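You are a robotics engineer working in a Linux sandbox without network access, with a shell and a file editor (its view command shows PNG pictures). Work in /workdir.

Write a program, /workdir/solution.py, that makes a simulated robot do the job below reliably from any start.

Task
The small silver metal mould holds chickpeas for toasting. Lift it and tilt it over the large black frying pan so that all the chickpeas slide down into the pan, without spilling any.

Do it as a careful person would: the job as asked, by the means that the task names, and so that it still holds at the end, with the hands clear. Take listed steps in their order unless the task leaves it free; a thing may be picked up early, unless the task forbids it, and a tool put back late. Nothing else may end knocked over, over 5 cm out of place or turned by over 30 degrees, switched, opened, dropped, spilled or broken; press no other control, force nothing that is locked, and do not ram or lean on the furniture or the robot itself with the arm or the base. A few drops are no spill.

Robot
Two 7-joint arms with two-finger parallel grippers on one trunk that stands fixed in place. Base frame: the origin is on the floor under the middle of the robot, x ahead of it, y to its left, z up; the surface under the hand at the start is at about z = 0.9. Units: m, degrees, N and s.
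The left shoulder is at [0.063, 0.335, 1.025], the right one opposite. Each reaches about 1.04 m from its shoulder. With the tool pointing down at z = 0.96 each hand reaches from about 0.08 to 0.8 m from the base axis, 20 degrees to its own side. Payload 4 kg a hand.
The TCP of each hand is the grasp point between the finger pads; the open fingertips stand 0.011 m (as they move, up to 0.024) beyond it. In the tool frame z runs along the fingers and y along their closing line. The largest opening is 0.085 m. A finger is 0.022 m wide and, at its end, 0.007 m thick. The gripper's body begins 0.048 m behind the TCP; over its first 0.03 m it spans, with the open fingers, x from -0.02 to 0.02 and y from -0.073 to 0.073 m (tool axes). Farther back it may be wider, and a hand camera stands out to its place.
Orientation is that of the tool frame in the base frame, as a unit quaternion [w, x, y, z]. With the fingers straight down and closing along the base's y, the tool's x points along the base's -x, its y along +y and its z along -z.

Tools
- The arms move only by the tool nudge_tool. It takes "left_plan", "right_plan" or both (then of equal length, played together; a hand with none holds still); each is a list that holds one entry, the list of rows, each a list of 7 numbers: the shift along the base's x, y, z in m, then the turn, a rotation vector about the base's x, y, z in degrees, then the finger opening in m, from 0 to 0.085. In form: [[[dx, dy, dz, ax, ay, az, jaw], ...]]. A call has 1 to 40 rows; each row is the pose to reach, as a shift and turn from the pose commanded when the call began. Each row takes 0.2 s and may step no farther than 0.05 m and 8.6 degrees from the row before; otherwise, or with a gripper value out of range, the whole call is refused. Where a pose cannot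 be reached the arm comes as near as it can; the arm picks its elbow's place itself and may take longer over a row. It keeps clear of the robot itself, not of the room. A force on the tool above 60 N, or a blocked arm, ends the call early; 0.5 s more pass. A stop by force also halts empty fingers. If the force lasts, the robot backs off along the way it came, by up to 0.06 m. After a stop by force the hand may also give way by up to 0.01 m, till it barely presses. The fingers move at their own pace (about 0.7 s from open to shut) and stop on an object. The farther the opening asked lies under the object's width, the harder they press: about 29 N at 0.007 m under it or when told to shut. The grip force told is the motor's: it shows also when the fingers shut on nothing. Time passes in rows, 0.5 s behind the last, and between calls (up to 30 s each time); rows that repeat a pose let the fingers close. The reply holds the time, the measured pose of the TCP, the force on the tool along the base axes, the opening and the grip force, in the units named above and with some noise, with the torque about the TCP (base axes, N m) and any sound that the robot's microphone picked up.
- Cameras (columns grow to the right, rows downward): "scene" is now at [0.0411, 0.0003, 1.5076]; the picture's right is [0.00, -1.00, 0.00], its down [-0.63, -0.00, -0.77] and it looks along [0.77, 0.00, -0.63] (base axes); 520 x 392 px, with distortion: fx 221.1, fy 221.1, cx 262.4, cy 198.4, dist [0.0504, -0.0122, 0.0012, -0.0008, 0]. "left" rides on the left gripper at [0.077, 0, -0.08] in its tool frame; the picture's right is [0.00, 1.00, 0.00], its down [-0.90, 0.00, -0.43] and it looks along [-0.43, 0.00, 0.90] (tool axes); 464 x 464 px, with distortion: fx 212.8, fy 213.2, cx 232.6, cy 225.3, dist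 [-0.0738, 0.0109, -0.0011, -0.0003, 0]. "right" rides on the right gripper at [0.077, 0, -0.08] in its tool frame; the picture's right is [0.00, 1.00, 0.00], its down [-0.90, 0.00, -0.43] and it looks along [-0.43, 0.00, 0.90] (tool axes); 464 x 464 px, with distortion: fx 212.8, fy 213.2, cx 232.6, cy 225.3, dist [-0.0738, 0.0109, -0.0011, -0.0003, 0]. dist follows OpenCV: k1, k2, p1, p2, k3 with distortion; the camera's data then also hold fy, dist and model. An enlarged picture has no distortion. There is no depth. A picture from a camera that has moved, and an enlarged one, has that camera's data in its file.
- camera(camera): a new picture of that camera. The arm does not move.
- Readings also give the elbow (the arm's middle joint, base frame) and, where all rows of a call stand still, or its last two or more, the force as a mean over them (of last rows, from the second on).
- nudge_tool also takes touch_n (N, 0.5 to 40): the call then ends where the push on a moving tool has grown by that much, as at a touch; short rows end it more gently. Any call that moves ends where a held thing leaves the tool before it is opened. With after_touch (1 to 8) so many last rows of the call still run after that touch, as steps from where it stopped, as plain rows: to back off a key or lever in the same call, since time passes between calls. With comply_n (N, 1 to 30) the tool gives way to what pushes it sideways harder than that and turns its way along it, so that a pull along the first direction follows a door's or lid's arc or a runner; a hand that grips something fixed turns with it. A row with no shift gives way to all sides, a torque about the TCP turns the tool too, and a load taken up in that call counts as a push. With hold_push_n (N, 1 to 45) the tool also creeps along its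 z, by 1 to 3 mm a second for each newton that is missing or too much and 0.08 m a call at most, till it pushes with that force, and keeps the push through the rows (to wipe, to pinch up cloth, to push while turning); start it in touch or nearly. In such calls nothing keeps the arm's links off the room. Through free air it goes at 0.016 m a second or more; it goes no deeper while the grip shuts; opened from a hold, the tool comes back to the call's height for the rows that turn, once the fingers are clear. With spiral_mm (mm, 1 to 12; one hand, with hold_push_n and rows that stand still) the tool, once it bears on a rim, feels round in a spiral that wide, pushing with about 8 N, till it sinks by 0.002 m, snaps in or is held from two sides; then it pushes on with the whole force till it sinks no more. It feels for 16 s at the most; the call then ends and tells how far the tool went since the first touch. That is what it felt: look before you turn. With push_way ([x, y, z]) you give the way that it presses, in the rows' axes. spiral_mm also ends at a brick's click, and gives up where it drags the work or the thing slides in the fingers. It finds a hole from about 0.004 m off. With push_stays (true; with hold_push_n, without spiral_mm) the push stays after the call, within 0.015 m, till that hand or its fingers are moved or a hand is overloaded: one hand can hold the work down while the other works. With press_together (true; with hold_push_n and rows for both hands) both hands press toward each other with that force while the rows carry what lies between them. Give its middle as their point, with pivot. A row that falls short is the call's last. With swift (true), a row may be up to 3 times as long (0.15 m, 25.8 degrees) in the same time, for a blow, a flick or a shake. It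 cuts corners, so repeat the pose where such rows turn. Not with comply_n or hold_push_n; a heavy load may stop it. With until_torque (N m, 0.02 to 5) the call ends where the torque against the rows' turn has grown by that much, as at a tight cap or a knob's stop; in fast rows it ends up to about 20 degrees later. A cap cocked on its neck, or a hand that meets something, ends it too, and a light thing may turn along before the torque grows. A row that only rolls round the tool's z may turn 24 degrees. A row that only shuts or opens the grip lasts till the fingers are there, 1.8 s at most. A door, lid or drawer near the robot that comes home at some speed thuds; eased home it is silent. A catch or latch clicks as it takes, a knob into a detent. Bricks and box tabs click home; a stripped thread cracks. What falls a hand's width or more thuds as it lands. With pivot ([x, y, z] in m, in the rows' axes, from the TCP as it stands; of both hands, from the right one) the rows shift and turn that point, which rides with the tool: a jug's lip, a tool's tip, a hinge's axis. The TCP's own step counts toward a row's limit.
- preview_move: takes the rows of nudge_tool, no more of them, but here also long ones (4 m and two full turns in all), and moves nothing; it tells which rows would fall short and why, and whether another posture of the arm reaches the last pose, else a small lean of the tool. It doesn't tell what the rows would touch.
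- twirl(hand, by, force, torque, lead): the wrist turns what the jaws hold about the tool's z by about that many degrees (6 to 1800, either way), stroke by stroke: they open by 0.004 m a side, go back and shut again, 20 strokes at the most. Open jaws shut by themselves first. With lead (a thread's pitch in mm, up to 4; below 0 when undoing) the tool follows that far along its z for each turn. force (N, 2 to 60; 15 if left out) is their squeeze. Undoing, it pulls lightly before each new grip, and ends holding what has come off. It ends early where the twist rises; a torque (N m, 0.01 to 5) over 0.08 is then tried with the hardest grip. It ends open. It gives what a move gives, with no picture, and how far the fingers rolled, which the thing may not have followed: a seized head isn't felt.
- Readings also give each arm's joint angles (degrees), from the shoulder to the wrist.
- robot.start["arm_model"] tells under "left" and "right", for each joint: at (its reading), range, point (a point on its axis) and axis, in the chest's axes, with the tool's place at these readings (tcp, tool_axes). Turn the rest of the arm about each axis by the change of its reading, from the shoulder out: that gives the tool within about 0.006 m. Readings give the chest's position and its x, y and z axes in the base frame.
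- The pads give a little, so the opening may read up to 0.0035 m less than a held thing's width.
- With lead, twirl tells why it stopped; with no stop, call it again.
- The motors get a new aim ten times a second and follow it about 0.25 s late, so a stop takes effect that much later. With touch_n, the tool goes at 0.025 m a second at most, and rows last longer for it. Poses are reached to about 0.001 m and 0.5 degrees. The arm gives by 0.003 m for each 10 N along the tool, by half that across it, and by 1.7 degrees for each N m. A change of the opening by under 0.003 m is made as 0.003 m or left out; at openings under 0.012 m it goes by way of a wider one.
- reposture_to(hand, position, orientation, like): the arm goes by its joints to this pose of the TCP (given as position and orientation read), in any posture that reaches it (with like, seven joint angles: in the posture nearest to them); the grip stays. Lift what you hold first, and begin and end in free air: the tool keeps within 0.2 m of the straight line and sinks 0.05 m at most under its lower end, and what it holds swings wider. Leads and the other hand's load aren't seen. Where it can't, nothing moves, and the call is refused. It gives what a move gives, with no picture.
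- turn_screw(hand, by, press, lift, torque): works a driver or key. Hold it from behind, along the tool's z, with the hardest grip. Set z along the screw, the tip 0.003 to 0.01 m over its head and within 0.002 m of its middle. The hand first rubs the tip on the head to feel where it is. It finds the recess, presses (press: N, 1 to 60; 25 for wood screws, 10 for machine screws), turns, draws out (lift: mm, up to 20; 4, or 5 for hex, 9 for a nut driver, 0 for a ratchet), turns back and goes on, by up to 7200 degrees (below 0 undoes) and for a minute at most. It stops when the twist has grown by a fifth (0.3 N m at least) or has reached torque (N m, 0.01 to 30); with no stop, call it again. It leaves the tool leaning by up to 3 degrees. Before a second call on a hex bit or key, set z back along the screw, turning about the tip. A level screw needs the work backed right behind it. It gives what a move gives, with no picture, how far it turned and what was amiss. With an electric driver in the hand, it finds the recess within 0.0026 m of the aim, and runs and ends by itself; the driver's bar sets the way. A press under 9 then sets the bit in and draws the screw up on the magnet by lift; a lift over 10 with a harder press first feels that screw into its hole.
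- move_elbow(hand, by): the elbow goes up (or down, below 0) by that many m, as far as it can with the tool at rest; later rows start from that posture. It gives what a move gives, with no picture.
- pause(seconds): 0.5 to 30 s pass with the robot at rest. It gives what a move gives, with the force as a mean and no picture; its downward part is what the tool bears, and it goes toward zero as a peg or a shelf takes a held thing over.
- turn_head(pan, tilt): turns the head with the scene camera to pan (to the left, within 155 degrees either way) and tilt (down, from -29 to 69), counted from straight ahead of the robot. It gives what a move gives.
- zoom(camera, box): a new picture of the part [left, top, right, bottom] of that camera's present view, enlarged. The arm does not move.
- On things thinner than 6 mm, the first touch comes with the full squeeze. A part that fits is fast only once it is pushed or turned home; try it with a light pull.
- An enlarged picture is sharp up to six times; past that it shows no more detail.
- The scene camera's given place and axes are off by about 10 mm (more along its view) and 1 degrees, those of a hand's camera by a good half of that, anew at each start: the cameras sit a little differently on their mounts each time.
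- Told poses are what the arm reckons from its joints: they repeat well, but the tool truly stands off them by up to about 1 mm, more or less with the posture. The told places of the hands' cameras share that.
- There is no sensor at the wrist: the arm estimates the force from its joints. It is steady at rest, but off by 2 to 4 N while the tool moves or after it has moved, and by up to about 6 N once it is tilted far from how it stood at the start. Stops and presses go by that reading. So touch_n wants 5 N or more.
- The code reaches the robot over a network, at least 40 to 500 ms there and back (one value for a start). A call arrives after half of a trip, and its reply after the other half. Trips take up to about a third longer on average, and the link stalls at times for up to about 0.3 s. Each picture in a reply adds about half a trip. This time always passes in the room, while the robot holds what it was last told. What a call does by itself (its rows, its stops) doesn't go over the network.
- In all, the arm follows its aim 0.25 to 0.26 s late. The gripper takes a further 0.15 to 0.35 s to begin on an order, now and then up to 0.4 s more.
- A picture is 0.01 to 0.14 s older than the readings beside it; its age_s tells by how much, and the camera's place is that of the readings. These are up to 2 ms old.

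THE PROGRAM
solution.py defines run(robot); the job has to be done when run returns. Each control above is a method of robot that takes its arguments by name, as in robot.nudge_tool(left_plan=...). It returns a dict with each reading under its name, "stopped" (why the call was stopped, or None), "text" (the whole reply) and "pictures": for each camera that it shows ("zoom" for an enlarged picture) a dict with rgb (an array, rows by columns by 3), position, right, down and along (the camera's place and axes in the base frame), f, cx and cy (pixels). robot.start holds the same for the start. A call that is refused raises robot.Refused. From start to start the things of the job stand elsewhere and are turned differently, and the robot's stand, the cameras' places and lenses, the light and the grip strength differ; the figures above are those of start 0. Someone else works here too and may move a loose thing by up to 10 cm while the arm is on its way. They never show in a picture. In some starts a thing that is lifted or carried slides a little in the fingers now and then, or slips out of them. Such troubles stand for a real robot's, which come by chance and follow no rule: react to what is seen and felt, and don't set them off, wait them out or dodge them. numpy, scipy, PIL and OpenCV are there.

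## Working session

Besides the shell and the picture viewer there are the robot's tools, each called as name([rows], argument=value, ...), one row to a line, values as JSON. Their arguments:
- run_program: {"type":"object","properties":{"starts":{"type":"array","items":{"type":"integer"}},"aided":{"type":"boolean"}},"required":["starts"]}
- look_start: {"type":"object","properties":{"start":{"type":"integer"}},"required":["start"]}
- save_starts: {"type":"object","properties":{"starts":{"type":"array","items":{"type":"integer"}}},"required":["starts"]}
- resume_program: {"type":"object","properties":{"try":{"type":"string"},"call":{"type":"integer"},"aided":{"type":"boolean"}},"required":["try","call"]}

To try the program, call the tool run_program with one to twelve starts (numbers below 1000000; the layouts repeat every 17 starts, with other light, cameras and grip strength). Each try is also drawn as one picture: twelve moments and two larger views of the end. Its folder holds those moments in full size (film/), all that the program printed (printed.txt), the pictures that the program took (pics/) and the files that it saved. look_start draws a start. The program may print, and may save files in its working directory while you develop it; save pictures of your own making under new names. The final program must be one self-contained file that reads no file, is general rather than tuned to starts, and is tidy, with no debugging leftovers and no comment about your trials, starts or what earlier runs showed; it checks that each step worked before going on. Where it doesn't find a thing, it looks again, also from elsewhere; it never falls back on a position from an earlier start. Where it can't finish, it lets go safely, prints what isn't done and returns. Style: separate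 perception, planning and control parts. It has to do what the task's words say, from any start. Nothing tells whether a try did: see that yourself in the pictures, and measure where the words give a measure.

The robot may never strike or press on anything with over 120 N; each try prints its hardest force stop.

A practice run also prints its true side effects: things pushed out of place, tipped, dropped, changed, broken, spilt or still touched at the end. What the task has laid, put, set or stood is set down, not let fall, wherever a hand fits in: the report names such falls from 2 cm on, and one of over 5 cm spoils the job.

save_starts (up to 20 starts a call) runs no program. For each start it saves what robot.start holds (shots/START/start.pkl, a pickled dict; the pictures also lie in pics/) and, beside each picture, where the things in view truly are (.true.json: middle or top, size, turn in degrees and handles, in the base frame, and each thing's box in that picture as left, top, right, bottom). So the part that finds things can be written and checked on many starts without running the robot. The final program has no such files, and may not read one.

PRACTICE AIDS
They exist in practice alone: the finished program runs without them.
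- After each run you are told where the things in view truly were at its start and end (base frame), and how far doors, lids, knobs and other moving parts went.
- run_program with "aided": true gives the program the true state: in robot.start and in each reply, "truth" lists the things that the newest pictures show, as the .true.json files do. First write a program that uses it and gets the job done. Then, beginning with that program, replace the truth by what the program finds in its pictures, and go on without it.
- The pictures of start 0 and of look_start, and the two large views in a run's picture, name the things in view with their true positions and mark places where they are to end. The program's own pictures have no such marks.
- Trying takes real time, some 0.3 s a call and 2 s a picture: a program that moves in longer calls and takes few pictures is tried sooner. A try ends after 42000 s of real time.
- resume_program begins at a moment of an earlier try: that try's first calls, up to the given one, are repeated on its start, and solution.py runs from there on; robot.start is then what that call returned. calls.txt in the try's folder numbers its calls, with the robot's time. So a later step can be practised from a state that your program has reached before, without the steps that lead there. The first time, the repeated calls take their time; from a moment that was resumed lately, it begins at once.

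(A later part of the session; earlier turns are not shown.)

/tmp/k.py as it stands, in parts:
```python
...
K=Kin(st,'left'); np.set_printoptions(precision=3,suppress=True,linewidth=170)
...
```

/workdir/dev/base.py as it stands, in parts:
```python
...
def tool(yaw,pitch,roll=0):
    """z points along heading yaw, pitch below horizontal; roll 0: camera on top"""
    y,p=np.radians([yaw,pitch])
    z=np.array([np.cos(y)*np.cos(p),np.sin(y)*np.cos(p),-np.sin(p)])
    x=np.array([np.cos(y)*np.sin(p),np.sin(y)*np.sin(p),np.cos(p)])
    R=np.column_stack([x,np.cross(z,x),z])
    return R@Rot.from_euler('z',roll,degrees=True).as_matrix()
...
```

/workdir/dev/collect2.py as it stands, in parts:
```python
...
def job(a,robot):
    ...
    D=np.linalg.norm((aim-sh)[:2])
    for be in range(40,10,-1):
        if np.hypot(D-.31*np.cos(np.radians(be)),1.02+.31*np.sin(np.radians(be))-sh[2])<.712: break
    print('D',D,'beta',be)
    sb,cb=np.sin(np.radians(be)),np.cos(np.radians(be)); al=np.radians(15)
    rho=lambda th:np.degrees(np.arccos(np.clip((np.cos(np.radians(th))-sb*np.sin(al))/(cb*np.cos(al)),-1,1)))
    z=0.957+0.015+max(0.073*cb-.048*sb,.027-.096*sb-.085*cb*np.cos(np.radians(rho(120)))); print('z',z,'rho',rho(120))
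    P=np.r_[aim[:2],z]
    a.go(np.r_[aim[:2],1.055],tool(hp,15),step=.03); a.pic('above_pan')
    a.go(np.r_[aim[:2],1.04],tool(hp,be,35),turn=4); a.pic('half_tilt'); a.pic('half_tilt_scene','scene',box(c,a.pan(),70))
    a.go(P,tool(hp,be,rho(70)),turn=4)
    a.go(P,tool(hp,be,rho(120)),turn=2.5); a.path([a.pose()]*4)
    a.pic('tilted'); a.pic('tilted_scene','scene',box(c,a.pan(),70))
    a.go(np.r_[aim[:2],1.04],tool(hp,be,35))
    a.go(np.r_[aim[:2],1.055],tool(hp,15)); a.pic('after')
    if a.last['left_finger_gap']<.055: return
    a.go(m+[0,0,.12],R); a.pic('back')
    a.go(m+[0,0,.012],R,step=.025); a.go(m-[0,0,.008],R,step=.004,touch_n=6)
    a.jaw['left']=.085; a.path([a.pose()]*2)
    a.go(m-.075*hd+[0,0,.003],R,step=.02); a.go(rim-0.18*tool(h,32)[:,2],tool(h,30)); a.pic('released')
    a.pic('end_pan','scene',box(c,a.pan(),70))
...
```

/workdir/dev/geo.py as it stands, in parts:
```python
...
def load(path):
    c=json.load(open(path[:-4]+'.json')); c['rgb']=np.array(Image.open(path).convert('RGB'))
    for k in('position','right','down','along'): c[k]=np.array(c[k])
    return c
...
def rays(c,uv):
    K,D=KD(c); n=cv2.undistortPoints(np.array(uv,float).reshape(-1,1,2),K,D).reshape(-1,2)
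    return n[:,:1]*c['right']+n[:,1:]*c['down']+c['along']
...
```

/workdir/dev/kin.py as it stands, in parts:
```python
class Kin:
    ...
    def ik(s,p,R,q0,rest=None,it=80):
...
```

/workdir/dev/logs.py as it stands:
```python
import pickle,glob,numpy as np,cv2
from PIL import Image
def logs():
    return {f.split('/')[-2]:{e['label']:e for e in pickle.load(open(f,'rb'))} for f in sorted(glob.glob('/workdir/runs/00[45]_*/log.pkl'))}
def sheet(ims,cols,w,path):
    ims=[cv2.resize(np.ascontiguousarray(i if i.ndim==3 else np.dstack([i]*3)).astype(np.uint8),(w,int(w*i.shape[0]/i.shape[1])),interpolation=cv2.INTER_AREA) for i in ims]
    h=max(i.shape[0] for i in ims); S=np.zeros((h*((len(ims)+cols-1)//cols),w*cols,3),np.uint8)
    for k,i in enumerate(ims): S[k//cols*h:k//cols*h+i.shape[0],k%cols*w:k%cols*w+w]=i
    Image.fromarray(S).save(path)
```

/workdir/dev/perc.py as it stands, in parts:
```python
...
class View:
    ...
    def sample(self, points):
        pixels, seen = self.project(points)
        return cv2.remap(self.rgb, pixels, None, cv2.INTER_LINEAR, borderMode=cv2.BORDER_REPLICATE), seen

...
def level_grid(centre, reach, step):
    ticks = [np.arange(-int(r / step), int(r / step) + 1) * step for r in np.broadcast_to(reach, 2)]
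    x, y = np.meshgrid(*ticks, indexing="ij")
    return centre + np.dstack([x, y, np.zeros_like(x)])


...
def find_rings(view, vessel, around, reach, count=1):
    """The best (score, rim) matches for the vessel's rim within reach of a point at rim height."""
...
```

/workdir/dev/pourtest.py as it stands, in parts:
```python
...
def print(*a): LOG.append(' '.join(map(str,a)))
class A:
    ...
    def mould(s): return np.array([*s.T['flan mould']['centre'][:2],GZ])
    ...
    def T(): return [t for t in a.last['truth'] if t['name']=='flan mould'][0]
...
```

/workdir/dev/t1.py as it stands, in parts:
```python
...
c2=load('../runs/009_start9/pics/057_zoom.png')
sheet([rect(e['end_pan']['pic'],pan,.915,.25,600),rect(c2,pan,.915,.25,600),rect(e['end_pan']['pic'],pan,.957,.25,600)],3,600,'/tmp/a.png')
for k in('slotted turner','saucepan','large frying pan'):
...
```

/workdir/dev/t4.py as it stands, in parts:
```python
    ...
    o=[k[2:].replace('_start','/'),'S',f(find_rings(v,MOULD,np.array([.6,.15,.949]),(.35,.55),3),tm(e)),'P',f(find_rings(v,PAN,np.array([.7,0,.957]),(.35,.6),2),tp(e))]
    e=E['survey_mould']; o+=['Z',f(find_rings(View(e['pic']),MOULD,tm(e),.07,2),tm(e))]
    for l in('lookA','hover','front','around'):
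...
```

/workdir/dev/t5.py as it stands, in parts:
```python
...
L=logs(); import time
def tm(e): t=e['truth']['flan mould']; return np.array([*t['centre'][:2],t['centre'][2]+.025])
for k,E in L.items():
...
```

```bash
cd /workdir/dev && cat > t6.py <<'E'
import numpy as np
from scipy.spatial.transform import Rotation as Rot
exec(open('base.py').read())
A0=np.array([[0,1,0],[-.9,0,-.43],[-.43,0,.9]]); A0=A0/np.linalg.norm(A0,axis=1)[:,None]; c0=np.array([.077,0,-.08])
ang=np.linspace(0,2*np.pi,24,endpoint=False)
def cov(poses):
    def res(x):
        o=[]
        for p,R in poses:
            A=A0@R.T; pos=p+R@c0; P=np.c_[.038*np.cos(ang),.038*np.sin(ang),0*ang]; lines=(P-pos)@A.T
            pos2=pos+x[4:7]@A; rays=lines@(Rot.from_rotvec(x[7:10]).as_matrix()@A); hit=pos2+rays*((x[2]-pos2[2])/rays[:,2:])
            o.append((np.linalg.norm(hit-x[:3],axis=1)-.038-x[3])/(np.linalg.norm(pos)/213)/2.5)
        return np.r_[np.concatenate(o),x[2]/.003,x[3]/.001,x[4:7]/.005,x[7:]/.009]
    J=np.array([(res(1e-5*e)-res(-1e-5*e))/2e-5 for e in np.eye(10)]).T
    return (np.sqrt(np.diag(np.linalg.inv(J.T@J)))[:3]*1000).round(2)
def look(h,pit,roll,d=.18): return (-d*tool(h,pit+2)[:,2],tool(h,pit,roll))
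hover=(np.array([-.075,0,.056]),tool(0,15)); front=(np.array([-.075,0,-.004]),tool(0,15))
for n,P in dict(base=[look(0,30,-40),look(0,30,40)],yaw=[look(-25,30,-40),look(15,30,40)],yaw2=[look(-25,30,40),look(15,30,-40)],steep=[look(0,55,-40,.12),look(0,55,40,.12)],steep2=[look(0,60,-60,.1),look(0,60,60,.1)],mix=[look(-25,50,40,.12),look(15,50,-40,.12)],mix2=[look(-25,50,-40,.12),look(15,50,40,.12)],mix3=[look(-25,40,50,.13),look(15,40,-50,.13)],noroll=[look(-30,40,0,.13),look(20,40,0,.13)]).items():
    print(n,cov(P),cov(P+[hover,front]))
E
python t6.py
```

```text
base [4.32 0.93 2.5 ] [2.56 0.87 1.53]
yaw [6.34 1.59 1.08] [2.89 1.38 0.92]
yaw2 [2.78 0.76 2.74] [2.22 0.68 2.15]
steep [2.02 0.85 2.69] [0.88 0.82 0.78]
steep2 [1.62 0.59 2.69] [0.67 0.55 0.61]
mix [1.65 0.63 2.74] [0.84 0.57 0.99]
mix2 [4.18 1.63 2.09] [1.3  1.51 0.77]
mix3 [2.34 0.62 2.7 ] [1.36 0.53 1.4 ]
noroll [1.25 1.25 2.77] [1.18 1.22 1.64]
```

```bash
cd /workdir/dev && cat > t7.py <<'E'
from logs import *; from perc import *
L=logs()
def tm(e): t=e['truth']['flan mould']; return np.array([*t['centre'][:2],t['centre'][2]+.025])
def yel(rgb): return np.log((rgb[...,0]+rgb[...,1])/2+10)-np.log(rgb[...,2]+10)
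ims=[]
for k,E in L.items():
    o=[k[2:].replace('_start','/')]
    for l in('survey_mould','lookA','gripped','above_pan','after','back','released'):
        if l not in E: continue
        e=E[l]; v=View(e['pic']); (s,rim),=find_rings(v,MOULD,tm(e),.04)
        g=level_grid(rim.centre,.04,.001); rgb,_=v.sample(g); rgb=cv2.GaussianBlur(rgb,(0,0),1.5)
        small=cv2.GaussianBlur(v.rgb,(0,0),2)[::4,::4]; b=small.mean(-1); ok=(b>40)&(small.max(-1)<245)
        y=yel(rgb)-np.median(yel(small)[ok]); ins=np.linalg.norm(g-rim.centre,axis=-1)<.93*rim.radius
        o.append('%s %.2f %.0f/%.0f/%.0f'%(l[:2],s,*(100*np.percentile(y[ins],[50,80,98.5]))))
        if k in('004_start1','004_start3','004_start9','004_start14') : ims.append(np.hstack([rgb,np.dstack([np.clip(128+y*600,0,255)*ins]*3)]))
    print(*o)
sheet(ims,7,220,'/tmp/a.png')
E
python t7.py
```

```text
4/1 su 0.92 3/11/19 lo 0.95 6/11/17 gr 0.78 8/15/18 ab 0.85 10/16/20 af 0.85 -1/1/2 ba 0.72 -3/-2/-0 re 0.96 -3/-2/-1
4/10 su 0.89 2/7/18 lo 0.93 6/12/16 gr 0.86 10/15/17 ab 0.84 7/14/19 af 0.76 -1/-1/0 ba 0.67 -1/-0/9 re 0.93 -2/-1/0
4/13 su 0.87 11/16/22 lo 0.86 8/14/21 gr 0.79 10/14/19 ab 0.86 10/16/20 af 0.79 -1/-0/1 ba 0.79 -2/-1/2 re 0.81 -2/-1/1
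4/14 su 0.91 2/6/18 lo 0.95 5/9/14 gr 0.86 8/14/18 ab 0.86 10/16/19 af 0.81 -1/-0/1 ba 0.84 -1/-1/0 re 0.97 -1/-1/-0
4/2 su 0.93 4/12/20 lo 0.95 6/11/17 gr 0.80 8/14/16 ab 0.53 0/14/21 af 0.43 -1/-0/10 ba 0.48 -1/-0/4 re 0.93 -1/-1/-0
4/3 su 0.88 2/10/21 lo 0.92 6/12/20 gr 0.83 6/12/17 ab 0.85 11/18/21 af 0.80 0/1/2 ba 0.79 -3/-2/0 re 0.92 -3/-2/-0
4/4 su 0.93 2/7/16 lo 0.86 6/11/18 gr 0.85 8/13/17 ab 0.84 9/16/20 af 0.81 -1/-1/1 ba 0.87 -2/-1/0 re 0.90 -2/-2/-0
4/5 su 0.93 2/8/17 lo 0.94 6/11/18 gr 0.83 7/12/16 ab 0.86 9/16/20 af 0.84 -1/-0/1 ba 0.88 -2/-1/0 re 0.94 -2/-1/-0
4/6 su 0.87 1/5/13 lo 0.96 5/10/17 gr 0.87 7/13/16 ab 0.88 5/15/18 af 0.66 -1/-0/4 ba 0.58 -2/-1/3 re 0.55 -0/0/2
4/7 su 0.92 -2/4/16 lo 0.94 7/13/18 gr 0.85 10/16/19 ab 0.78 11/16/20 af 0.79 -0/1/2 ba 0.83 -1/0/2 re 0.93 -2/-1/-0
4/8 su 0.89 9/14/18 lo 0.94 6/10/15 gr 0.80 6/11/17 ab 0.78 7/14/18 af 0.83 -2/-1/-0 ba 0.66 -1/-0/-0 re 0.86 -1/-0/0
4/9 su 0.91 7/11/23 lo 0.94 5/14/17 gr 0.81 7/11/15 ab 0.86 7/14/18 af 0.88 -2/-1/1 ba 0.86 -1/0/2 re 0.91 -1/0/1
5/10 su 0.89 2/6/18 lo 0.93 5/12/16 gr 0.81 11/15/17 ab 0.79 11/15/19 af 0.75 -2/-1/0 ba 0.79 -2/-0/1 re 0.92 -2/-1/1
5/15 su 0.93 5/9/15 lo 0.96 5/10/13 gr 0.90 10/13/16 ab 0.91 8/13/16 af 0.83 -4/-3/-0 ba 0.83 -3/-0/2 re 0.96 -0/2/3
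5/2 su 0.93 4/12/20 lo 0.94 6/11/17 gr 0.77 10/14/17
5/5 su 0.94 2/8/17 lo 0.94 5/11/19 gr 0.84 9/13/16 ab 0.80 13/16/20 af 0.73 -1/0/1 ba 0.78 -2/-1/0 re 0.95 -2/-1/0
5/6 su 0.87 1/5/14 lo 0.96 5/11/17 gr 0.88 9/14/17 ab 0.84 12/17/20 af 0.81 -1/0/2 ba 0.77 -2/-1/1 re 0.95 -2/-2/1
5/9 su 0.92 7/11/24 lo 0.94 5/14/17 gr 0.90 8/12/15 ab 0.87 10/15/18 af 0.78 -3/-1/-0 ba 0.81 -1/-0/1 re 0.91 -1/0/1
```

View /tmp/a.png

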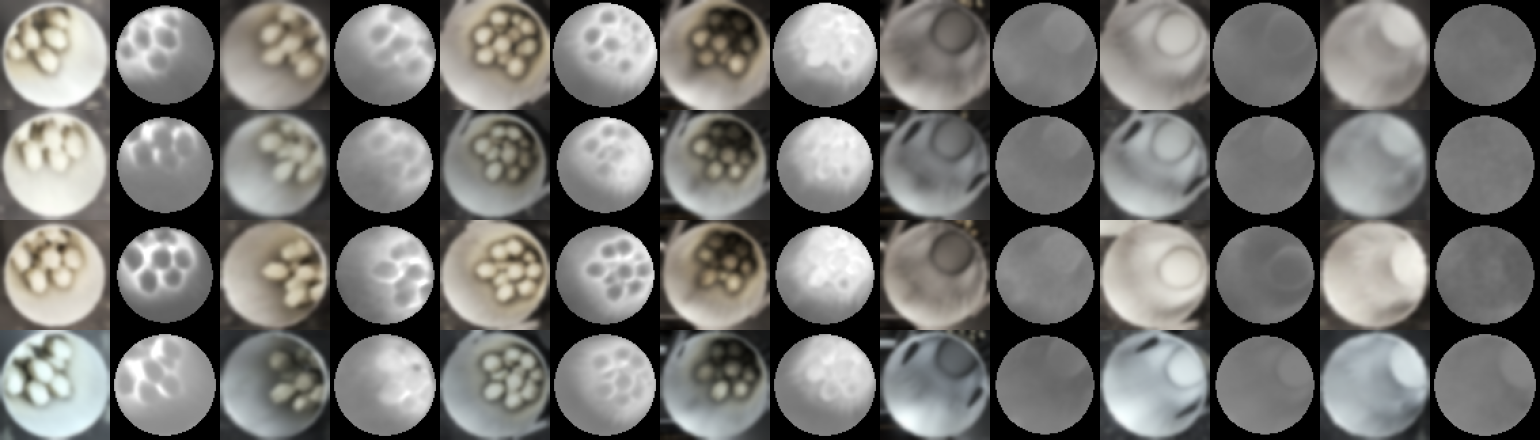

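Create /workdir/solution.py:
```python
"""Pours the chickpeas from the small metal mould into the frying pan.

The head camera finds the rims of mould and pan, and the left hand's camera measures them.
The left hand takes the mould from the side at its rim, rolls it over with its lip just inside
the pan, makes sure that it is empty and stands it back where it was.
Lengths are in metres and angles in degrees, in the base frame unless said otherwise.
"""
from collections import namedtuple

import cv2
import numpy as np
from scipy.ndimage import gaussian_filter1d
from scipy.optimize import least_squares
from scipy.spatial.transform import Rotation

Vessel = namedtuple("Vessel", "name radius height height_doubt thin_rim least_score")
Rim = namedtuple("Rim", "centre radius")
Pose = namedtuple("Pose", "position axes")

HAND = "left"
UP = np.array([0.0, 0.0, 1.0])
COUNTER_Z = 0.9
MOULD = Vessel("mould", radius=0.038, height=0.049, height_doubt=0.002, thin_rim=False, least_score=0.6)
PAN = Vessel("pan", radius=0.148, height=0.057, height_doubt=0.008, thin_rim=True, least_score=0.3)
CHICKPEA_AREA = 1.5e-4


class Setback(Exception):
    """A step did not work; the job can be taken up again after a new look."""


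class GiveUp(Exception):
    """The job cannot be finished."""


# ---------------------------------------------------------------------------- perception

HEAD_POSES = [(0, 42), (30, 42), (-30, 42), (0, 58), (0, 28)]
WORK_AREA_MIDDLE, WORK_AREA_REACH = (0.65, 0.05), (0.4, 0.65)
MOUNT_DOUBT = np.array([0.005] * 3 + [0.009] * 3)


class View:
    """A picture with its camera; mount is the camera's shift and turn (rad) from its told place."""

    def __init__(self, picture, mount=(0.0,) * 6):
        self.rgb = np.asarray(picture["rgb"], np.float32)
        self.position = np.array(picture["position"], float)
        self.axes = np.array([picture["right"], picture["down"], picture["along"]], float)
        self.focal = np.array([picture["f"], picture.get("fy", picture["f"])], float)
        self.middle = np.array([picture["cx"], picture["cy"]], float)
        self.distortion = picture.get("dist", (0.0,) * 5)
        self.size = np.array(self.rgb.shape[1::-1])
        self.mount = np.array(mount)

    def placement(self, mount):
        return self.position + mount[:3] @ self.axes, Rotation.from_rotvec(mount[3:]).as_matrix() @ self.axes

    def sight_lines(self, points):
        position, axes = self.placement(self.mount)
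        return (points - position) @ axes.T

    def project(self, points):
        """The pixels of the points, and whether each lies in the picture."""
        local = self.sight_lines(points)
        x, y = np.moveaxis(np.clip(local[..., :2] / np.maximum(local[..., 2:], 1e-3), -1.6, 1.6), -1, 0)
        k1, k2, p1, p2, k3 = self.distortion
        r2 = x * x + y * y
        gain = 1 + r2 * (k1 + r2 * (k2 + r2 * k3))
        bent = np.stack([x * gain + 2 * p1 * x * y + p2 * (r2 + 2 * x * x),
                         y * gain + 2 * p2 * x * y + p1 * (r2 + 2 * y * y)], -1)
        pixels = bent * self.focal + self.middle
        seen = (local[..., 2] > 0.02) & (r2 < 2.5) & np.all((pixels > 1) & (pixels < self.size - 2), -1)
        return pixels.astype(np.float32), seen

    def sample(self, points):
        pixels, seen = self.project(points)
        return cv2.remap(self.rgb, pixels, None, cv2.INTER_LINEAR, borderMode=cv2.BORDER_REPLICATE), seen

    def pixel_size(self, point):
        return np.linalg.norm(point - self.position) / self.focal[0]


def level_distance(a, b):
    return np.linalg.norm((a - b)[..., :2], axis=-1)


def level_grid(centre, reach, step):
    ticks = [np.arange(-int(r / step), int(r / step) + 1) * step for r in np.broadcast_to(reach, 2)]
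    x, y = np.meshgrid(*ticks, indexing="ij")
    return centre + np.dstack([x, y, np.zeros_like(x)])


def brightness(rgb):
    return np.log(rgb.mean(-1) + 12)


def yellowness(rgb):
    return np.log(rgb[..., :2].mean(-1) + 10) - np.log(rgb[..., 2] + 10)


def colour_cast(view):
    """The yellowness of what is grey or white, as most of a kitchen is."""
    rgb = cv2.GaussianBlur(view.rgb, (0, 0), 2)[::4, ::4]
    grey = rgb.mean(-1)
    usable = (grey >= np.median(grey)) & (rgb.max(-1) < 245)
    return np.median(yellowness(rgb)[usable]) if usable.any() else 0.0


def find_rims(view, vessel, around, reach, count=1):
    """The best (score, rim) matches within reach of a point, seen on the level plane through it.

    The score is the share of the circle along which an edge runs.
    """
    step = max(vessel.radius / 45, 0.6 * view.pixel_size(around))
    grid = level_grid(around, np.add(reach, 1.2 * vessel.radius), step)
    rgb, seen = view.sample(grid)
    grey = cv2.GaussianBlur(brightness(rgb), (0, 0), 0.8)
    slope = (cv2.Sobel(grey, -1, 0, 1) + 1j * cv2.Sobel(grey, -1, 1, 0)) / 8 * seen
    edges = slope ** 2 / (np.abs(slope) ** 2 + 0.02 ** 2)
    ticks = np.arange(-int(1.2 * vessel.radius / step), int(1.2 * vessel.radius / step) + 1)
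    offsets = ticks[:, None] + 1j * ticks
    radii = vessel.radius * np.linspace(0.91, 1.09, 7)
    scores = []
    for radius in radii:
        band = np.exp(-0.5 * (np.abs(offsets) - radius / step) ** 2)
        ring = band / band.sum() * np.exp(2j * np.angle(offsets))
        scores.append(sum(cv2.filter2D(np.float32(part(edges)), -1, np.float32(part(ring)),
                                       borderType=cv2.BORDER_CONSTANT) for part in (np.real, np.imag)))
    score, size = np.max(scores, 0), np.argmax(scores, 0)
    score[np.any(np.abs(grid - around)[..., :2] > reach, -1)] = -1
    matches = []
    for _ in range(count):
        best = np.unravel_index(np.argmax(score), score.shape)
        matches.append((float(score[best]), Rim(grid[best], radii[size[best]])))
        score[level_distance(grid, grid[best]) < vessel.radius] = -1
    return matches


def find_rim(view, vessel, around, reach):
    """The vessel's rim near a point, or None."""
    score, rim = find_rims(view, vessel, around, reach)[0]
    return rim if score >= vessel.least_score else None


def trace_rim(view, vessel, rim):
    """Sight lines, in the camera's axes, to the points of the edge that runs along a rough rim."""
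    pixel = view.pixel_size(rim.centre)
    angles = np.linspace(0, 2 * np.pi, 240, endpoint=False)
    spokes = np.column_stack([np.cos(angles), np.sin(angles), np.zeros_like(angles)])
    radii = rim.radius + np.linspace(-1, 1, 41) * max(3 * pixel, 0.06 * vessel.radius)
    points = rim.centre + spokes[:, None] * radii[:, None]
    rgb, seen = view.sample(points)
    grey = gaussian_filter1d(brightness(rgb), 1, axis=0, mode="wrap")
    blur = 0.6 * pixel / (radii[1] - radii[0])
    if vessel.thin_rim:
        strength = -gaussian_filter1d(grey, blur, order=2, mode="nearest") * blur ** 2
    else:
        strength = np.abs(gaussian_filter1d(grey, blur, order=1, mode="nearest")) * blur
    peak = strength.argmax(1)
    keep = seen.all(1) & (peak > 2) & (peak < len(radii) - 3) & (strength.max(1) > 0.02)
    return view.sight_lines(points[keep, peak[keep]])


def fit_rim(vessel, sightings, mount, calibrate):
    """Fits one level circle to the rims in (view, rough rim) pairs from the hand's camera.

    With calibrate, the camera's mounting error is fitted too. Gives the rim, that error and the
    share of the edge points that agree with the fit.
    """
    traces = [(view, trace_rim(view, vessel, rim), view.pixel_size(rim.centre)) for view, rim in sightings]
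    usual = np.array([COUNTER_Z + vessel.height, vessel.radius])
    doubt = np.array([vessel.height_doubt, 0.02 * vessel.radius])

    def misses_px(x):
        misses = []
        for view, lines, pixel in traces:
            position, axes = view.placement(x[4:] if calibrate else mount)
            rays = lines @ axes
            hits = position + rays * ((x[2] - position[2]) / rays[:, 2:])
            misses.append((level_distance(hits, x[:3]) - x[3]) / pixel)
        return np.concatenate(misses)

    def residuals(x):
        miss = misses_px(x)
        priors = [(x[2:4] - usual) / doubt] + ([x[4:] / MOUNT_DOUBT] if calibrate else [])
        return np.concatenate([0.3 * miss / (1 + miss ** 2) ** 0.35, *priors])

    rough = sightings[-1][1]
    x = least_squares(residuals, np.r_[rough.centre, rough.radius, mount if calibrate else []], x_scale=0.001).x
    misses = misses_px(x)
    return Rim(x[:3], x[3]), (x[4:] if calibrate else mount), np.sum(np.abs(misses) < 1.5) / max(len(misses), 60)


def chickpeas_within(view, rim):
    """The area of cream colour that is seen through a rim, counted in chickpeas."""
    step = rim.radius / 50
    grid = level_grid(rim.centre, rim.radius, step)
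    rgb, seen = view.sample(grid)
    cream = yellowness(cv2.GaussianBlur(rgb, (0, 0), 2)) - colour_cast(view) > 0.065
    inside = seen & (level_distance(grid, rim.centre) < 0.9 * rim.radius)
    return np.sum(cream & inside) * step ** 2 / CHICKPEA_AREA


def is_dark_within(view, rim):
    rgb, _ = view.sample(level_grid(rim.centre, 0.6 * rim.radius, rim.radius / 20))
    return np.median(rgb) < 0.6 * np.percentile(view.rgb, 95)


def new_chickpeas(before, after, pan):
    """Cream patches that have turned up between two like pictures, in chickpeas: in the pan, outside it."""
    step = 0.002
    grid = level_grid(pan.centre, 2.2 * pan.radius, step)
    old, new = (cv2.GaussianBlur(view.sample(grid)[0], (0, 0), 1) for view in (before, after))
    seen = before.project(grid)[1] & after.project(grid)[1]
    gain = brightness(new) - cv2.dilate(brightness(old), np.ones((3, 3)))
    fresh = seen & (gain - np.median(gain[seen]) > 0.5) & (yellowness(new) - colour_cast(after) > 0.04)
    fresh = cv2.morphologyEx(fresh.astype(np.uint8), cv2.MORPH_OPEN, np.ones((3, 3))) > 0
    inside = level_distance(grid, pan.centre) < pan.radius
    return [np.sum(fresh & part) * step ** 2 / CHICKPEA_AREA for part in (inside, ~inside)]


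class Eyes:
    """Takes the pictures, and keeps what is known of the hand camera's mounting error."""

    def __init__(self, robot):
        self.robot = robot
        self.mount = np.zeros(6)
        self.head = None

    def hand_view(self):
        return View(self.robot.camera(camera=HAND)["pictures"][HAND], self.mount)

    def scene_view(self, head):
        if head != self.head:
            self.robot.turn_head(pan=head[0], tilt=head[1])
            self.head = head
        return View(self.robot.camera(camera="scene")["pictures"]["scene"])

    def enlarged(self, scene, rim):
        """A close view of a rim and its surroundings in the present scene view."""
        half_width = np.clip(2.4 * rim.radius / scene.pixel_size(rim.centre), 45, 150)
        half = half_width * scene.size / scene.size[0]
        middle = np.clip(scene.project(rim.centre)[0], half, scene.size - half)
        box = [int(edge) for edge in (*(middle - half), *(middle + half))]
        return View(self.robot.zoom(camera="scene", box=box)["pictures"]["zoom"])

    def search(self, vessel, looks_right):
        """Looks over the counter for a vessel, with the head turned one way after another."""
        middle = np.array([*WORK_AREA_MIDDLE, COUNTER_Z + vessel.height])
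        for head in HEAD_POSES:
            scene = self.scene_view(head)
            for _, candidate in find_rims(scene, vessel, middle, WORK_AREA_REACH, count=3):
                close = self.enlarged(scene, candidate)
                rim = find_rim(close, vessel, candidate.centre, vessel.radius / 2)
                if rim and looks_right(close, rim):
                    return rim, close
        raise GiveUp(f"the {vessel.name} is not to be seen standing on the counter")

    def measure(self, vessel, sightings, calibrate=False):
        rim, mount, agreement = fit_rim(vessel, sightings, self.mount, calibrate)
        if agreement < 0.6 or np.any(np.abs(mount) > 4 * MOUNT_DOUBT):
            raise Setback(f"the pictures of the {vessel.name} do not agree")
        self.mount = mount
        return rim


# ------------------------------------------------------------------------------ planning

WRIST_BEHIND_TCP = 0.31
WRIST_NEAREST, WRIST_FARTHEST = 0.29, 0.712
# Joint angles of a posture that leaves the last joint room to roll the mould over.
READY_JOINTS = [-42.0, 4.0, 0.0, 116.0, 111.0, -76.0, -63.0]
GRASP_PITCH = 15
GRASP_UNDER_RIM, GRASP_PAST_MIDDLE = 0.004, 0.002
STAND_OFF = 0.075
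CARRY_Z = COUNTER_Z + 0.19
# Balls (middle in the tool frame, radius) round what stands out from the hand: camera and knuckles.
HAND_PARTS = [((0.085, 0, -0.096), 0.027), ((0, 0.064, -0.052), 0.007), ((0, -0.064, -0.052), 0.007)]
HAND_OVER_PAN_RIM, LIP_UNDER_PAN_RIM = 0.006, 0.01
POUR_TILT = 122


def level_way(heading):
    return np.array([np.cos(np.radians(heading)), np.sin(np.radians(heading)), 0.0])


def bearing(origin, point):
    return np.degrees(np.arctan2(point[1] - origin[1], point[0] - origin[0]))


def at_height(point, z):
    return np.array([point[0], point[1], z])


def tool_axes(heading, pitch, roll=0.0):
    """Fingers along the heading and pitched down by so much; with no roll the camera is on top."""
    level = np.column_stack([UP, level_way(-90), level_way(0)])
    return Rotation.from_euler("ZYX", [heading, pitch, roll], degrees=True).as_matrix() @ level


def wrist_distance(shoulder, pose):
    return np.linalg.norm(pose.position - WRIST_BEHIND_TCP * pose.axes[:, 2] - shoulder)


def between(a, b, share):
    turn = Rotation.from_matrix(b.axes @ a.axes.T).as_rotvec()
    return Pose(a.position + share * (b.position - a.position),
                Rotation.from_rotvec(share * turn).as_matrix() @ a.axes)


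def difference(a, b):
    """The shift and the turn (a rotation vector) that lead from one pose to another."""
    return b.position - a.position, Rotation.from_matrix(b.axes @ a.axes.T).as_rotvec(degrees=True)


def straight_path(start, goals, step, turn):
    """Poses along straight lines through the goals, at most step and turn apart."""
    path = []
    for goal in goals:
        shift, rotation = difference(start, goal)
        count = int(max(1, np.ceil(np.linalg.norm(shift) / step), np.ceil(np.linalg.norm(rotation) / turn)))
        path += [between(start, goal, k / count) for k in range(1, count + 1)]
        start = goal
    return path


def swing_aside(pose, shoulder, heading):
    """A path that turns the whole arm about its shoulder till the hand stands at that heading."""
    turns = Rotation.from_rotvec(np.outer(np.linspace(0, heading - bearing(shoulder, pose.position), 17)[1:], UP),
                                 degrees=True).as_matrix()
    return [Pose(shoulder + turn @ (pose.position - shoulder), turn @ pose.axes) for turn in turns]


def ready_pose(shoulder):
    return Pose(shoulder + [0.42, 0, 0.13], tool_axes(-45, 25))


def grasp_pose(centre, heading, back=0.0, up=0.0):
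    position = centre + (GRASP_PAST_MIDDLE - back) * level_way(heading) + (up - GRASP_UNDER_RIM) * UP
    return Pose(position, tool_axes(heading, GRASP_PITCH))


def grasp_heading(shoulder, centre):
    """A heading for the grasp, from which the hand can still turn 20 degrees left or 30 right."""
    heading = bearing(shoulder, centre) - 10
    for _ in range(100):
        if wrist_distance(shoulder, grasp_pose(centre, heading)) > WRIST_NEAREST:
            break
        heading -= 1
    return heading - 20


def mould_viewing_poses(centre, heading):
    """Two views with the hand rolled either way, which shows up the camera's mounting error."""
    poses = [tool_axes(heading - 12 * side, 48, 45 * side) for side in (1, -1)]
    return [Pose(centre - 0.13 * axes[:, 2] + 0.01 * UP, axes) for axes in poses]


def turn_to_widest(gap):
    """How far the hand must turn, one way or the other, to pinch the faceted rim across its widest."""
    return min(30.0, np.degrees(np.arccos(min(1.0, gap / (2 * MOULD.radius)))))


class PourPlan:
    """Poses for pouring into a pan by rolling the hand to the right, as low as the hand allows."""

    def __init__(self, shoulder, pan):
        self.pan = pan
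        self.heading = bearing(shoulder, pan.centre) - 7
        beside = pan.centre + 0.28 * pan.radius * level_way(self.heading - 90)
        # A steep hand can go lowest; pouring nearer to the robot leaves the reach for it.
        choices = [(0.07, pitch) for pitch in range(40, 33, -1)]
        choices += [(back, 34) for back in np.linspace(0.07, 0.3, 12)]
        choices += [(0.3, pitch) for pitch in range(33, 14, -1)] + [(0.4, 15), (0.5, 15)]
        for back, self.pitch in choices:
            self.spot = beside - back * pan.radius * level_way(self.heading)
            if wrist_distance(shoulder, self.above(self.pitch)) < WRIST_FARTHEST:
                return
        raise GiveUp("the pan is out of reach")

    def viewing_pose(self):
        position = self.pan.centre - 0.29 * level_way(self.heading) + 0.18 * UP
        return Pose(position, tool_axes(self.heading, GRASP_PITCH + 17))

    def above(self, pitch=GRASP_PITCH, roll=0.0):
        return Pose(self.spot + 0.1 * UP, tool_axes(self.heading, pitch, roll))

    def tilted(self, tilt, pitch=None):
        """The pose in which the mould leans by that much from upright."""
        pitch = self.pitch if pitch is None else pitch
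        tilt_rad, pitch_rad, held_rad = np.radians([tilt, pitch, GRASP_PITCH])
        cosine = (np.cos(tilt_rad) - np.sin(pitch_rad) * np.sin(held_rad)) / (np.cos(pitch_rad) * np.cos(held_rad))
        axes = tool_axes(self.heading, pitch, np.degrees(np.arccos(np.clip(cosine, -0.98, 1))))
        for_hand = HAND_OVER_PAN_RIM + max(radius - axes[2] @ middle for middle, radius in HAND_PARTS)
        for_lip = MOULD.radius * np.sin(tilt_rad) - LIP_UNDER_PAN_RIM
        for_base = np.interp(tilt, [40, 75], [0.085, 0.028], right=0)
        return Pose(self.spot + max(for_hand, for_lip, for_base) * UP, axes)

    def tilting(self, first, last):
        return [self.tilted(tilt) for tilt in np.linspace(first, last, int(abs(last - first) / 3) + 1)]

    def shaking_out(self):
        """A steeper tilt with short jogs along the mould's axis, for chickpeas that cling."""
        steep = self.tilted(140, min(self.pitch, 24))
        mouth = steep.axes @ [np.cos(np.radians(GRASP_PITCH)), 0, -np.sin(np.radians(GRASP_PITCH))]
        return [steep] + [Pose(steep.position - 0.008 * mouth, steep.axes), steep] * 4


# ------------------------------------------------------------------------------- control

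JAW_OPEN, JAW_SHUT = 0.085, 0.059
LEAST_HELD_GAP = 0.062
MOST_ROWS = 40


class Arm:
    """Moves one arm along paths of poses, and watches that it gets there and keeps its hold."""

    def __init__(self, robot, side):
        self.robot, self.side = robot, side
        chest = np.array(robot.start["chest position"])
        self.shoulder = chest + np.array(robot.start["arm_model"][side]["point"][1]) @ robot.start["chest axes"]
        self.reading = robot.start
        self.aim = self.pose
        self.jaw = JAW_OPEN
        self.holding = False

    @property
    def pose(self):
        w, x, y, z = self.reading[f"{self.side}_orientation"]
        return Pose(np.array(self.reading[f"{self.side}_position"]), Rotation.from_quat([x, y, z, w]).as_matrix())

    @property
    def gap(self):
        return self.reading[f"{self.side}_finger_gap"]

    @property
    def joints(self):
        return list(self.reading[f"{self.side}_joint angles"])

    def is_at(self, pose):
        shift, turn = difference(self.pose, pose)
        return np.linalg.norm(shift) < 0.005 and np.linalg.norm(turn) < 3

    def follow(self, path, **options):
        """Plays the path, one pose a row. Tells whether a touch or a force ended it early."""
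        for first in range(0, len(path), MOST_ROWS):
            part = path[first:first + MOST_ROWS]
            rows = [[*map(float, np.concatenate(difference(self.aim, pose))), self.jaw] for pose in part]
            self.reading = self.robot.nudge_tool(**{f"{self.side}_plan": [rows]}, **options)
            stopped, arrived = bool(self.reading["stopped"]), self.is_at(part[-1])
            self.aim = part[-1] if arrived and not stopped else self.pose
            if self.holding and self.gap < LEAST_HELD_GAP:
                self.holding = False
                raise Setback("the mould has left the fingers")
            if stopped:
                return True
            if not arrived:
                raise Setback(f"the {self.side} arm falls short of its pose")
        return False

    def move(self, *goals, step=0.03, turn=5.0, **options):
        if self.follow(straight_path(self.aim, goals, step, turn), **options):
            raise Setback(f"the {self.side} arm was stopped: {self.reading['stopped']}")

    def feel_towards(self, goal, force):
        """Creeps towards the goal, and tells whether it has touched something on the way."""
        return self.follow(straight_path(self.aim, [goal], 0.003, 2.0), touch_n=force)

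    def rise(self, z):
        if self.aim.position[2] < z:
            self.move(Pose(at_height(self.aim.position, z), self.aim.axes), step=0.02)

    def reposture(self, pose, joints):
        x, y, z, w = map(float, Rotation.from_matrix(pose.axes).as_quat())
        self.reading = self.robot.reposture_to(hand=self.side, position=pose.position.tolist(),
                                               orientation=[w, x, y, z], like=joints)
        self.aim = self.pose
        if not self.is_at(pose):
            raise Setback(f"the {self.side} arm did not take up its posture")

    def pinch(self):
        self.jaw = JAW_SHUT
        self.follow([self.aim] * 3)
        self.holding = self.gap >= LEAST_HELD_GAP
        if not self.holding:
            raise Setback("the fingers have shut on nothing")

    def release(self):
        self.jaw, self.holding = JAW_OPEN, False
        for _ in range(3):
            self.follow([self.aim] * 2)
            if self.gap > JAW_OPEN - 0.002:
                return
        raise Setback("the fingers do not open")


class Job:
    """The steps of the job, each with its check, and what is known so far."""

    ATTEMPTS = 8

    def __init__(self, robot):
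        self.eyes = Eyes(robot)
        self.arm, self.idle_arm = Arm(robot, HAND), Arm(robot, "right")
        self.parking = None
        self.mould = None
        self.pan = None
        self.pan_before = None
        self.home = None
        self.heading = None
        self.emptied = False
        self.stood_back = False

    def carry_out(self):
        self.clear_the_view()
        self.pan, self.pan_before = self.eyes.search(PAN, is_dark_within)
        for _ in range(self.ATTEMPTS):
            try:
                self.go_on()
                return
            except Setback as setback:
                print(f"Setback: {setback}.")
                self.back_off()
        raise GiveUp("there were too many setbacks")

    def go_on(self):
        """Does the steps that are still to do."""
        if not self.arm.holding:
            self.pick_up()
        if not self.emptied:
            self.pour()
        self.stand_back()

    def back_off(self):
        """Brings the hand straight up into free air; an empty hand opens first."""
        try:
            if not self.arm.holding:
                self.arm.release()
                self.arm.rise(self.arm.aim.position[2] + 0.02)
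            self.arm.rise(CARRY_Z)
        except Setback as setback:
            print(f"Setback while backing off: {setback}.")

    def clear_the_view(self):
        for arm, heading in ((self.idle_arm, -45), (self.arm, 45)):
            arm.move(*swing_aside(arm.aim, arm.shoulder, heading), step=0.045, turn=8)
        self.parking = self.arm.aim, self.arm.joints

    def is_the_mould(self, view, rim):
        return self.emptied or chickpeas_within(view, rim) > 1

    def search_for_mould(self):
        """Finds the mould with the head camera, with the arm out of the way."""
        ready = ready_pose(self.arm.shoulder)
        if not self.arm.is_at(self.parking[0]):
            self.arm.move(ready)
            self.arm.reposture(*self.parking)
        self.mould, _ = self.eyes.search(MOULD, self.is_the_mould)
        self.arm.reposture(ready, READY_JOINTS)

    def sight_mould(self, tolerance):
        """A view of the mould and its rim in it; it has to be where it is expected."""
        view, expected = self.eyes.hand_view(), self.mould.centre
        rim = find_rim(view, MOULD, expected, 0.14)
        self.mould = rim if rim and self.is_the_mould(view, rim) else None
        if self.mould is None:
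            raise Setback("the hand's camera does not see the mould")
        if level_distance(rim.centre, expected) > tolerance:
            raise Setback("the mould is not where it was expected")
        return view, rim

    def reach_round_mould(self):
        """Measures the mould ever more closely while the open fingers come to lie either side of it."""
        if self.mould is None:
            self.search_for_mould()
        self.heading = grasp_heading(self.arm.shoulder, self.mould.centre)
        sightings = []
        for pose, tolerance in zip(mould_viewing_poses(self.mould.centre, self.heading), (0.06, 0.025)):
            self.arm.move(pose, turn=7)
            sightings.append(self.sight_mould(tolerance))
        self.mould = self.eyes.measure(MOULD, sightings, calibrate=True)
        for up, options in ((0.065, {"turn": 7}), (0.0, {"step": 0.01, "touch_n": 12})):
            self.arm.move(grasp_pose(self.mould.centre, self.heading, STAND_OFF, up), **options)
            sightings.append(self.sight_mould(0.008))
            self.mould = self.eyes.measure(MOULD, sightings, calibrate=True)
        self.arm.move(grasp_pose(self.mould.centre, self.heading), step=0.01)
        height = self.mould.centre[2]
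        self.mould = self.eyes.measure(MOULD, [self.sight_mould(0.007)])
        self.mould = self.mould._replace(centre=at_height(self.mould.centre, height))

    def take_hold(self):
        """Pinches the rim, and turns round it till the fingers lie across its widest, where they hold best."""
        first_heading = self.heading
        for tries_left in range(4, -1, -1):
            self.arm.move(grasp_pose(self.mould.centre, self.heading), step=0.005, turn=4)
            self.arm.pinch()
            turn = turn_to_widest(self.arm.gap)
            print(f"The fingers span {1000 * self.arm.gap:.1f} mm of the mould.")
            if turn < 9 or not tries_left:
                return
            self.arm.release()
            self.heading += turn if self.heading < first_heading else -turn

    def pick_up(self):
        self.reach_round_mould()
        self.take_hold()
        if self.home is None:
            self.home = self.mould.centre
        self.arm.rise(CARRY_Z)
        self.look_into_held_mould()

    def look_into_held_mould(self):
        """How many chickpeas' worth of cream colour the upright mould in the hand shows."""
        view = self.eyes.hand_view()
        score, rim = find_rims(view, MOULD, self.arm.pose.position + GRASP_UNDER_RIM * UP, 0.03)[0]
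        if score < 0.25:
            raise Setback("the mould is not seen upright between the fingers")
        return chickpeas_within(view, rim)

    def sight_pan(self, reach):
        view = self.eyes.hand_view()
        rim = find_rim(view, PAN, self.pan.centre, reach)
        if rim is None:
            raise Setback("the hand's camera does not see the pan where it was expected")
        self.pan = rim
        return view, rim

    def bring_over_pan(self):
        """Measures the pan on the way to it and again from just above it."""
        self.arm.move(PourPlan(self.arm.shoulder, self.pan).viewing_pose(), turn=4)
        sightings = [self.sight_pan(0.16)]
        plan = PourPlan(self.arm.shoulder, self.pan)
        self.arm.move(plan.above(GRASP_PITCH + 17), plan.above(plan.pitch, 30), step=0.025, turn=4)
        sightings.append(self.sight_pan(0.03))
        self.pan = self.eyes.measure(PAN, sightings)
        return PourPlan(self.arm.shoulder, self.pan)

    def pour(self):
        plan = self.bring_over_pan()
        for shake in (False, True, True):
            self.arm.move(*plan.tilting(45, 75), step=0.008, turn=4, touch_n=15)
            self.arm.move(*plan.tilting(75, POUR_TILT), step=0.005, turn=2.8, touch_n=15)
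            if shake:
                self.arm.move(*plan.shaking_out(), step=0.01, turn=4)
            self.arm.move(*[self.arm.aim] * 6)
            self.arm.move(*plan.tilting(POUR_TILT, 45), plan.above(), step=0.015, turn=8)
            if self.look_into_held_mould() < 0.2:
                self.emptied = True
                return
            print("Some chickpeas are still in the mould.")
        raise GiveUp("some chickpeas do not leave the mould")

    def stand_back(self):
        """Stands the mould on the place that it came from, lets go and sees that it stands."""
        self.arm.rise(CARRY_Z)
        above = grasp_pose(self.home, self.heading, up=CARRY_Z - self.home[2])
        self.arm.move(above, turn=4)
        self.arm.move(grasp_pose(self.home, self.heading, up=0.028), step=0.02)
        for _ in range(3):
            self.arm.feel_towards(grasp_pose(self.home, self.heading, up=-0.01), force=6)
            if self.arm.pose.position[2] < self.home[2] + 0.002:
                break
        self.arm.release()
        self.mould = Rim(self.home, MOULD.radius)
        self.arm.move(grasp_pose(self.home, self.heading, back=0.03, up=0.07), step=0.015)
        self.sight_mould(0.04)
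        self.stood_back = True
        self.arm.rise(CARRY_Z)

    def withdraw(self):
        """Leaves the mould standing if it is still held, and takes the hand away."""
        if self.arm.holding:
            self.stand_back()
        self.back_off()
        if self.parking and not self.arm.is_at(self.parking[0]):
            self.arm.move(ready_pose(self.arm.shoulder))

    def report(self):
        if not self.emptied:
            print("Not done: the chickpeas have not all been poured.")
        if self.home is not None and not self.stood_back:
            print("Not done: the mould has not been seen standing in its place again.")
        if self.emptied:
            pan, view = self.eyes.search(PAN, is_dark_within)
            inside, outside = new_chickpeas(self.pan_before, view, pan)
            print(f"debug {inside:.1f} {outside:.2f}")
            if inside < 1:
                print("Not done: no chickpeas are seen in the pan.")
            elif outside > 0.4:
                print("The chickpeas are poured, but some seem to lie outside the pan.")
            else:
                print("The mould is empty and the chickpeas lie in the pan.")


def run(robot):
    job = Job(robot)
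    for part in (job.carry_out, job.withdraw, job.report):
        try:
            part()
        except (GiveUp, Setback, robot.Refused) as trouble:
            print(f"Could not go on: {trouble}.")
```

```text
Existing file was successfully overwritten at /workdir/solution.py
```

```bash
cd /workdir/dev && cat > t8.py <<'E'
import sys,json,glob,pickle,numpy as np
sys.path.insert(0,'/workdir'); sys.dont_write_bytecode=True
from solution import *
from scipy.spatial.transform import Rotation as Rot
exec(open('base.py').read()); exec(open('kin.py').read())
print(np.abs(tool(-30,20,50)-tool_axes(-30,20,50)).max())
st=pickle.load(open('../shots/0/start.pkl','rb')); K=Kin(st,'left'); sh=K.pt[1]
def seg(p,a,b): a=np.array(a);b=np.array(b); t=np.clip((p-a)@(b-a)/((b-a)@(b-a)),0,1); return np.linalg.norm(p-a-t*(b-a))
parts=dict(cam=((.085,0,-.096),.027),kn1=((0,.064,-.055),.014),kn2=((0,-.064,-.055),.014),body=((0,0,-.12),.042),vis1=((.06,.035,-.17),.02),vis2=((.06,-.035,-.17),.02),wr=((0,0,-.2),.045),m=((-.015,0,.004),.04))
for s in range(17):
    T={}
    for f in glob.glob(f'../shots/{s}/**/*.true.json',recursive=True):
        j=json.load(open(f)); j=j if isinstance(j,list) else j.get('things',j)
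        for t in j: T[t['name']]=t
    m=np.r_[T['flan mould']['centre'][:2],.949]; pc=np.r_[np.array(T['large frying pan']['centre'][:2])+[.015,.098],.957]
    h=grasp_heading(sh,m); plan=PourPlan(sh,Rim(pc,.148)); o=[]
    for hh in(h-30,h+20):
        G=[*mould_viewing_poses(m,h),grasp_pose(m,h,.075,.065),grasp_pose(m,h,.075),grasp_pose(m,h),grasp_pose(m,hh),grasp_pose(m,hh,0,.145),plan.viewing_pose(),plan.above(32),plan.above(plan.pitch,30),*plan.tilting(45,122),*plan.shaking_out()[:2],*plan.tilting(122,45),plan.above(),grasp_pose(m,hh,0,.14),grasp_pose(m,hh),grasp_pose(m,hh,.03,.07),ready_pose(sh)]
        q=np.array(READY_JOINTS); Q=[]; em=0; cl={}
        for p in straight_path(ready_pose(sh),G,.03,6):
            q,e=K.ik(*p,q,rest=np.zeros(7),it=14); Q.append(q); em=max(em,e)
            for n,(c,r) in parts.items():
                P=p.position+p.axes@c-pc
                for on,d in dict(rim=np.hypot(np.hypot(*P[:2])-.148,P[2]),turn=seg(P,(-.02,.05,-.02),(-.175,.235,.027))-.011,sauce=seg(P,(-.211,-.068,.06),(-.245,-.19,.035))-.013).items():
                    if d-r<cl.get(on,(9,))[0]: cl[on]=(d-r,n)
        o.append((np.array(Q),em,cl))
    Q=np.vstack([x[0] for x in o]); cl={k:min(x[2][k] for x in o) for k in cl}
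    print(s,'h%.0f b%d'%(h,plan.pitch),((plan.spot-pc)[:2]*1000).round(),'z',[round(plan.tilted(t).position[2]*1000) for t in(90,115,122)],'e%.4f'%max(x[1] for x in o),'j4 %.0f-%.0f j5 %.0f/%.0f j6 %.0f j7 %.0f/%.0f'%(Q[:,3].min(),Q[:,3].max(),Q[:,4].min(),Q[:,4].max(),Q[:,5].min(),Q[:,6].min(),Q[:,6].max()),' '.join('%s:%s%.0f'%(k,v[1],v[0]*1000) for k,v in cl.items()))
E
python t8.py
```

```text
2.220446049250313e-16
0 h-68 b35 [-35. -25.] z [992, 985, 995] e0.0505 j4 31-135 j5 84/175 j6 -113 j7 -163/16 rim:cam5 turn:kn118 sauce:cam28
1 h-51 b40 [-34. -25.] z [985, 981, 990] e0.0732 j4 51-135 j5 83/175 j6 -110 j7 -162/10 rim:cam6 turn:m20 sauce:cam28
2 h-50 b40 [-35. -24.] z [985, 981, 990] e0.0706 j4 40-135 j5 76/175 j6 -106 j7 -161/13 rim:cam6 turn:kn121 sauce:cam31
3 h-84 b35 [-35. -25.] z [992, 985, 995] e0.0375 j4 31-135 j5 86/175 j6 -112 j7 -163/16 rim:cam5 turn:kn118 sauce:cam28
4 h-77 b38 [-36. -22.] z [987, 982, 992] e0.0954 j4 30-139 j5 36/175 j6 -89 j7 -161/16 rim:cam6 turn:kn117 sauce:cam34
5 h-60 b40 [-35. -24.] z [985, 981, 990] e0.0613 j4 40-135 j5 82/175 j6 -110 j7 -160/13 rim:cam6 turn:m21 sauce:cam31
6 h-61 b40 [-36. -23.] z [985, 981, 990] e0.0660 j4 55-136 j5 48/175 j6 -94 j7 -163/10 rim:cam6 turn:kn120 sauce:cam33
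7 h-44 b40 [-35. -24.] z [985, 981, 990] e0.1294 j4 40-129 j5 21/175 j6 -81 j7 -166/13 rim:cam6 turn:kn121 sauce:cam31
8 h-111 b40 [-35. -24.] z [985, 981, 990] e0.0517 j4 64-136 j5 95/175 j6 -116 j7 -165/8 rim:cam6 turn:kn122 sauce:cam30
9 h-70 b40 [-34. -25.] z [985, 981, 990] e0.0615 j4 51-135 j5 89/175 j6 -116 j7 -162/10 rim:cam6 turn:kn124 sauce:cam28
10 h-38 b35 [-35. -25.] z [992, 985, 995] e0.1157 j4 31-122 j5 21/175 j6 -81 j7 -167/16 rim:cam5 turn:kn118 sauce:cam28
11 h-50 b40 [-35. -24.] z [985, 981, 990] e0.1442 j4 40-140 j5 22/175 j6 -82 j7 -170/13 rim:cam6 turn:kn121 sauce:cam31
12 h-98 b40 [-35. -24.] z [985, 981, 990] e0.0411 j4 40-136 j5 91/175 j6 -116 j7 -159/13 rim:cam6 turn:kn121 sauce:cam31
13 h-92 b38 [-36. -22.] z [987, 982, 992] e0.0412 j4 30-135 j5 90/175 j6 -116 j7 -161/16 rim:cam6 turn:kn117 sauce:cam34
14 h-47 b34 [-52.  -9.] z [993, 986, 996] e0.1387 j4 29-136 j5 21/175 j6 -82 j7 -168/17 rim:cam10 turn:kn114 sauce:cam31
15 h-33 b40 [-35. -24.] z [985, 981, 990] e0.1342 j4 40-132 j5 21/175 j6 -81 j7 -170/13 rim:cam6 turn:kn121 sauce:cam31
16 h-32 b35 [-35. -25.] z [992, 985, 995] e0.1409 j4 31-137 j5 21/175 j6 -82 j7 -172/16 rim:cam5 turn:kn118 sauce:cam28
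```

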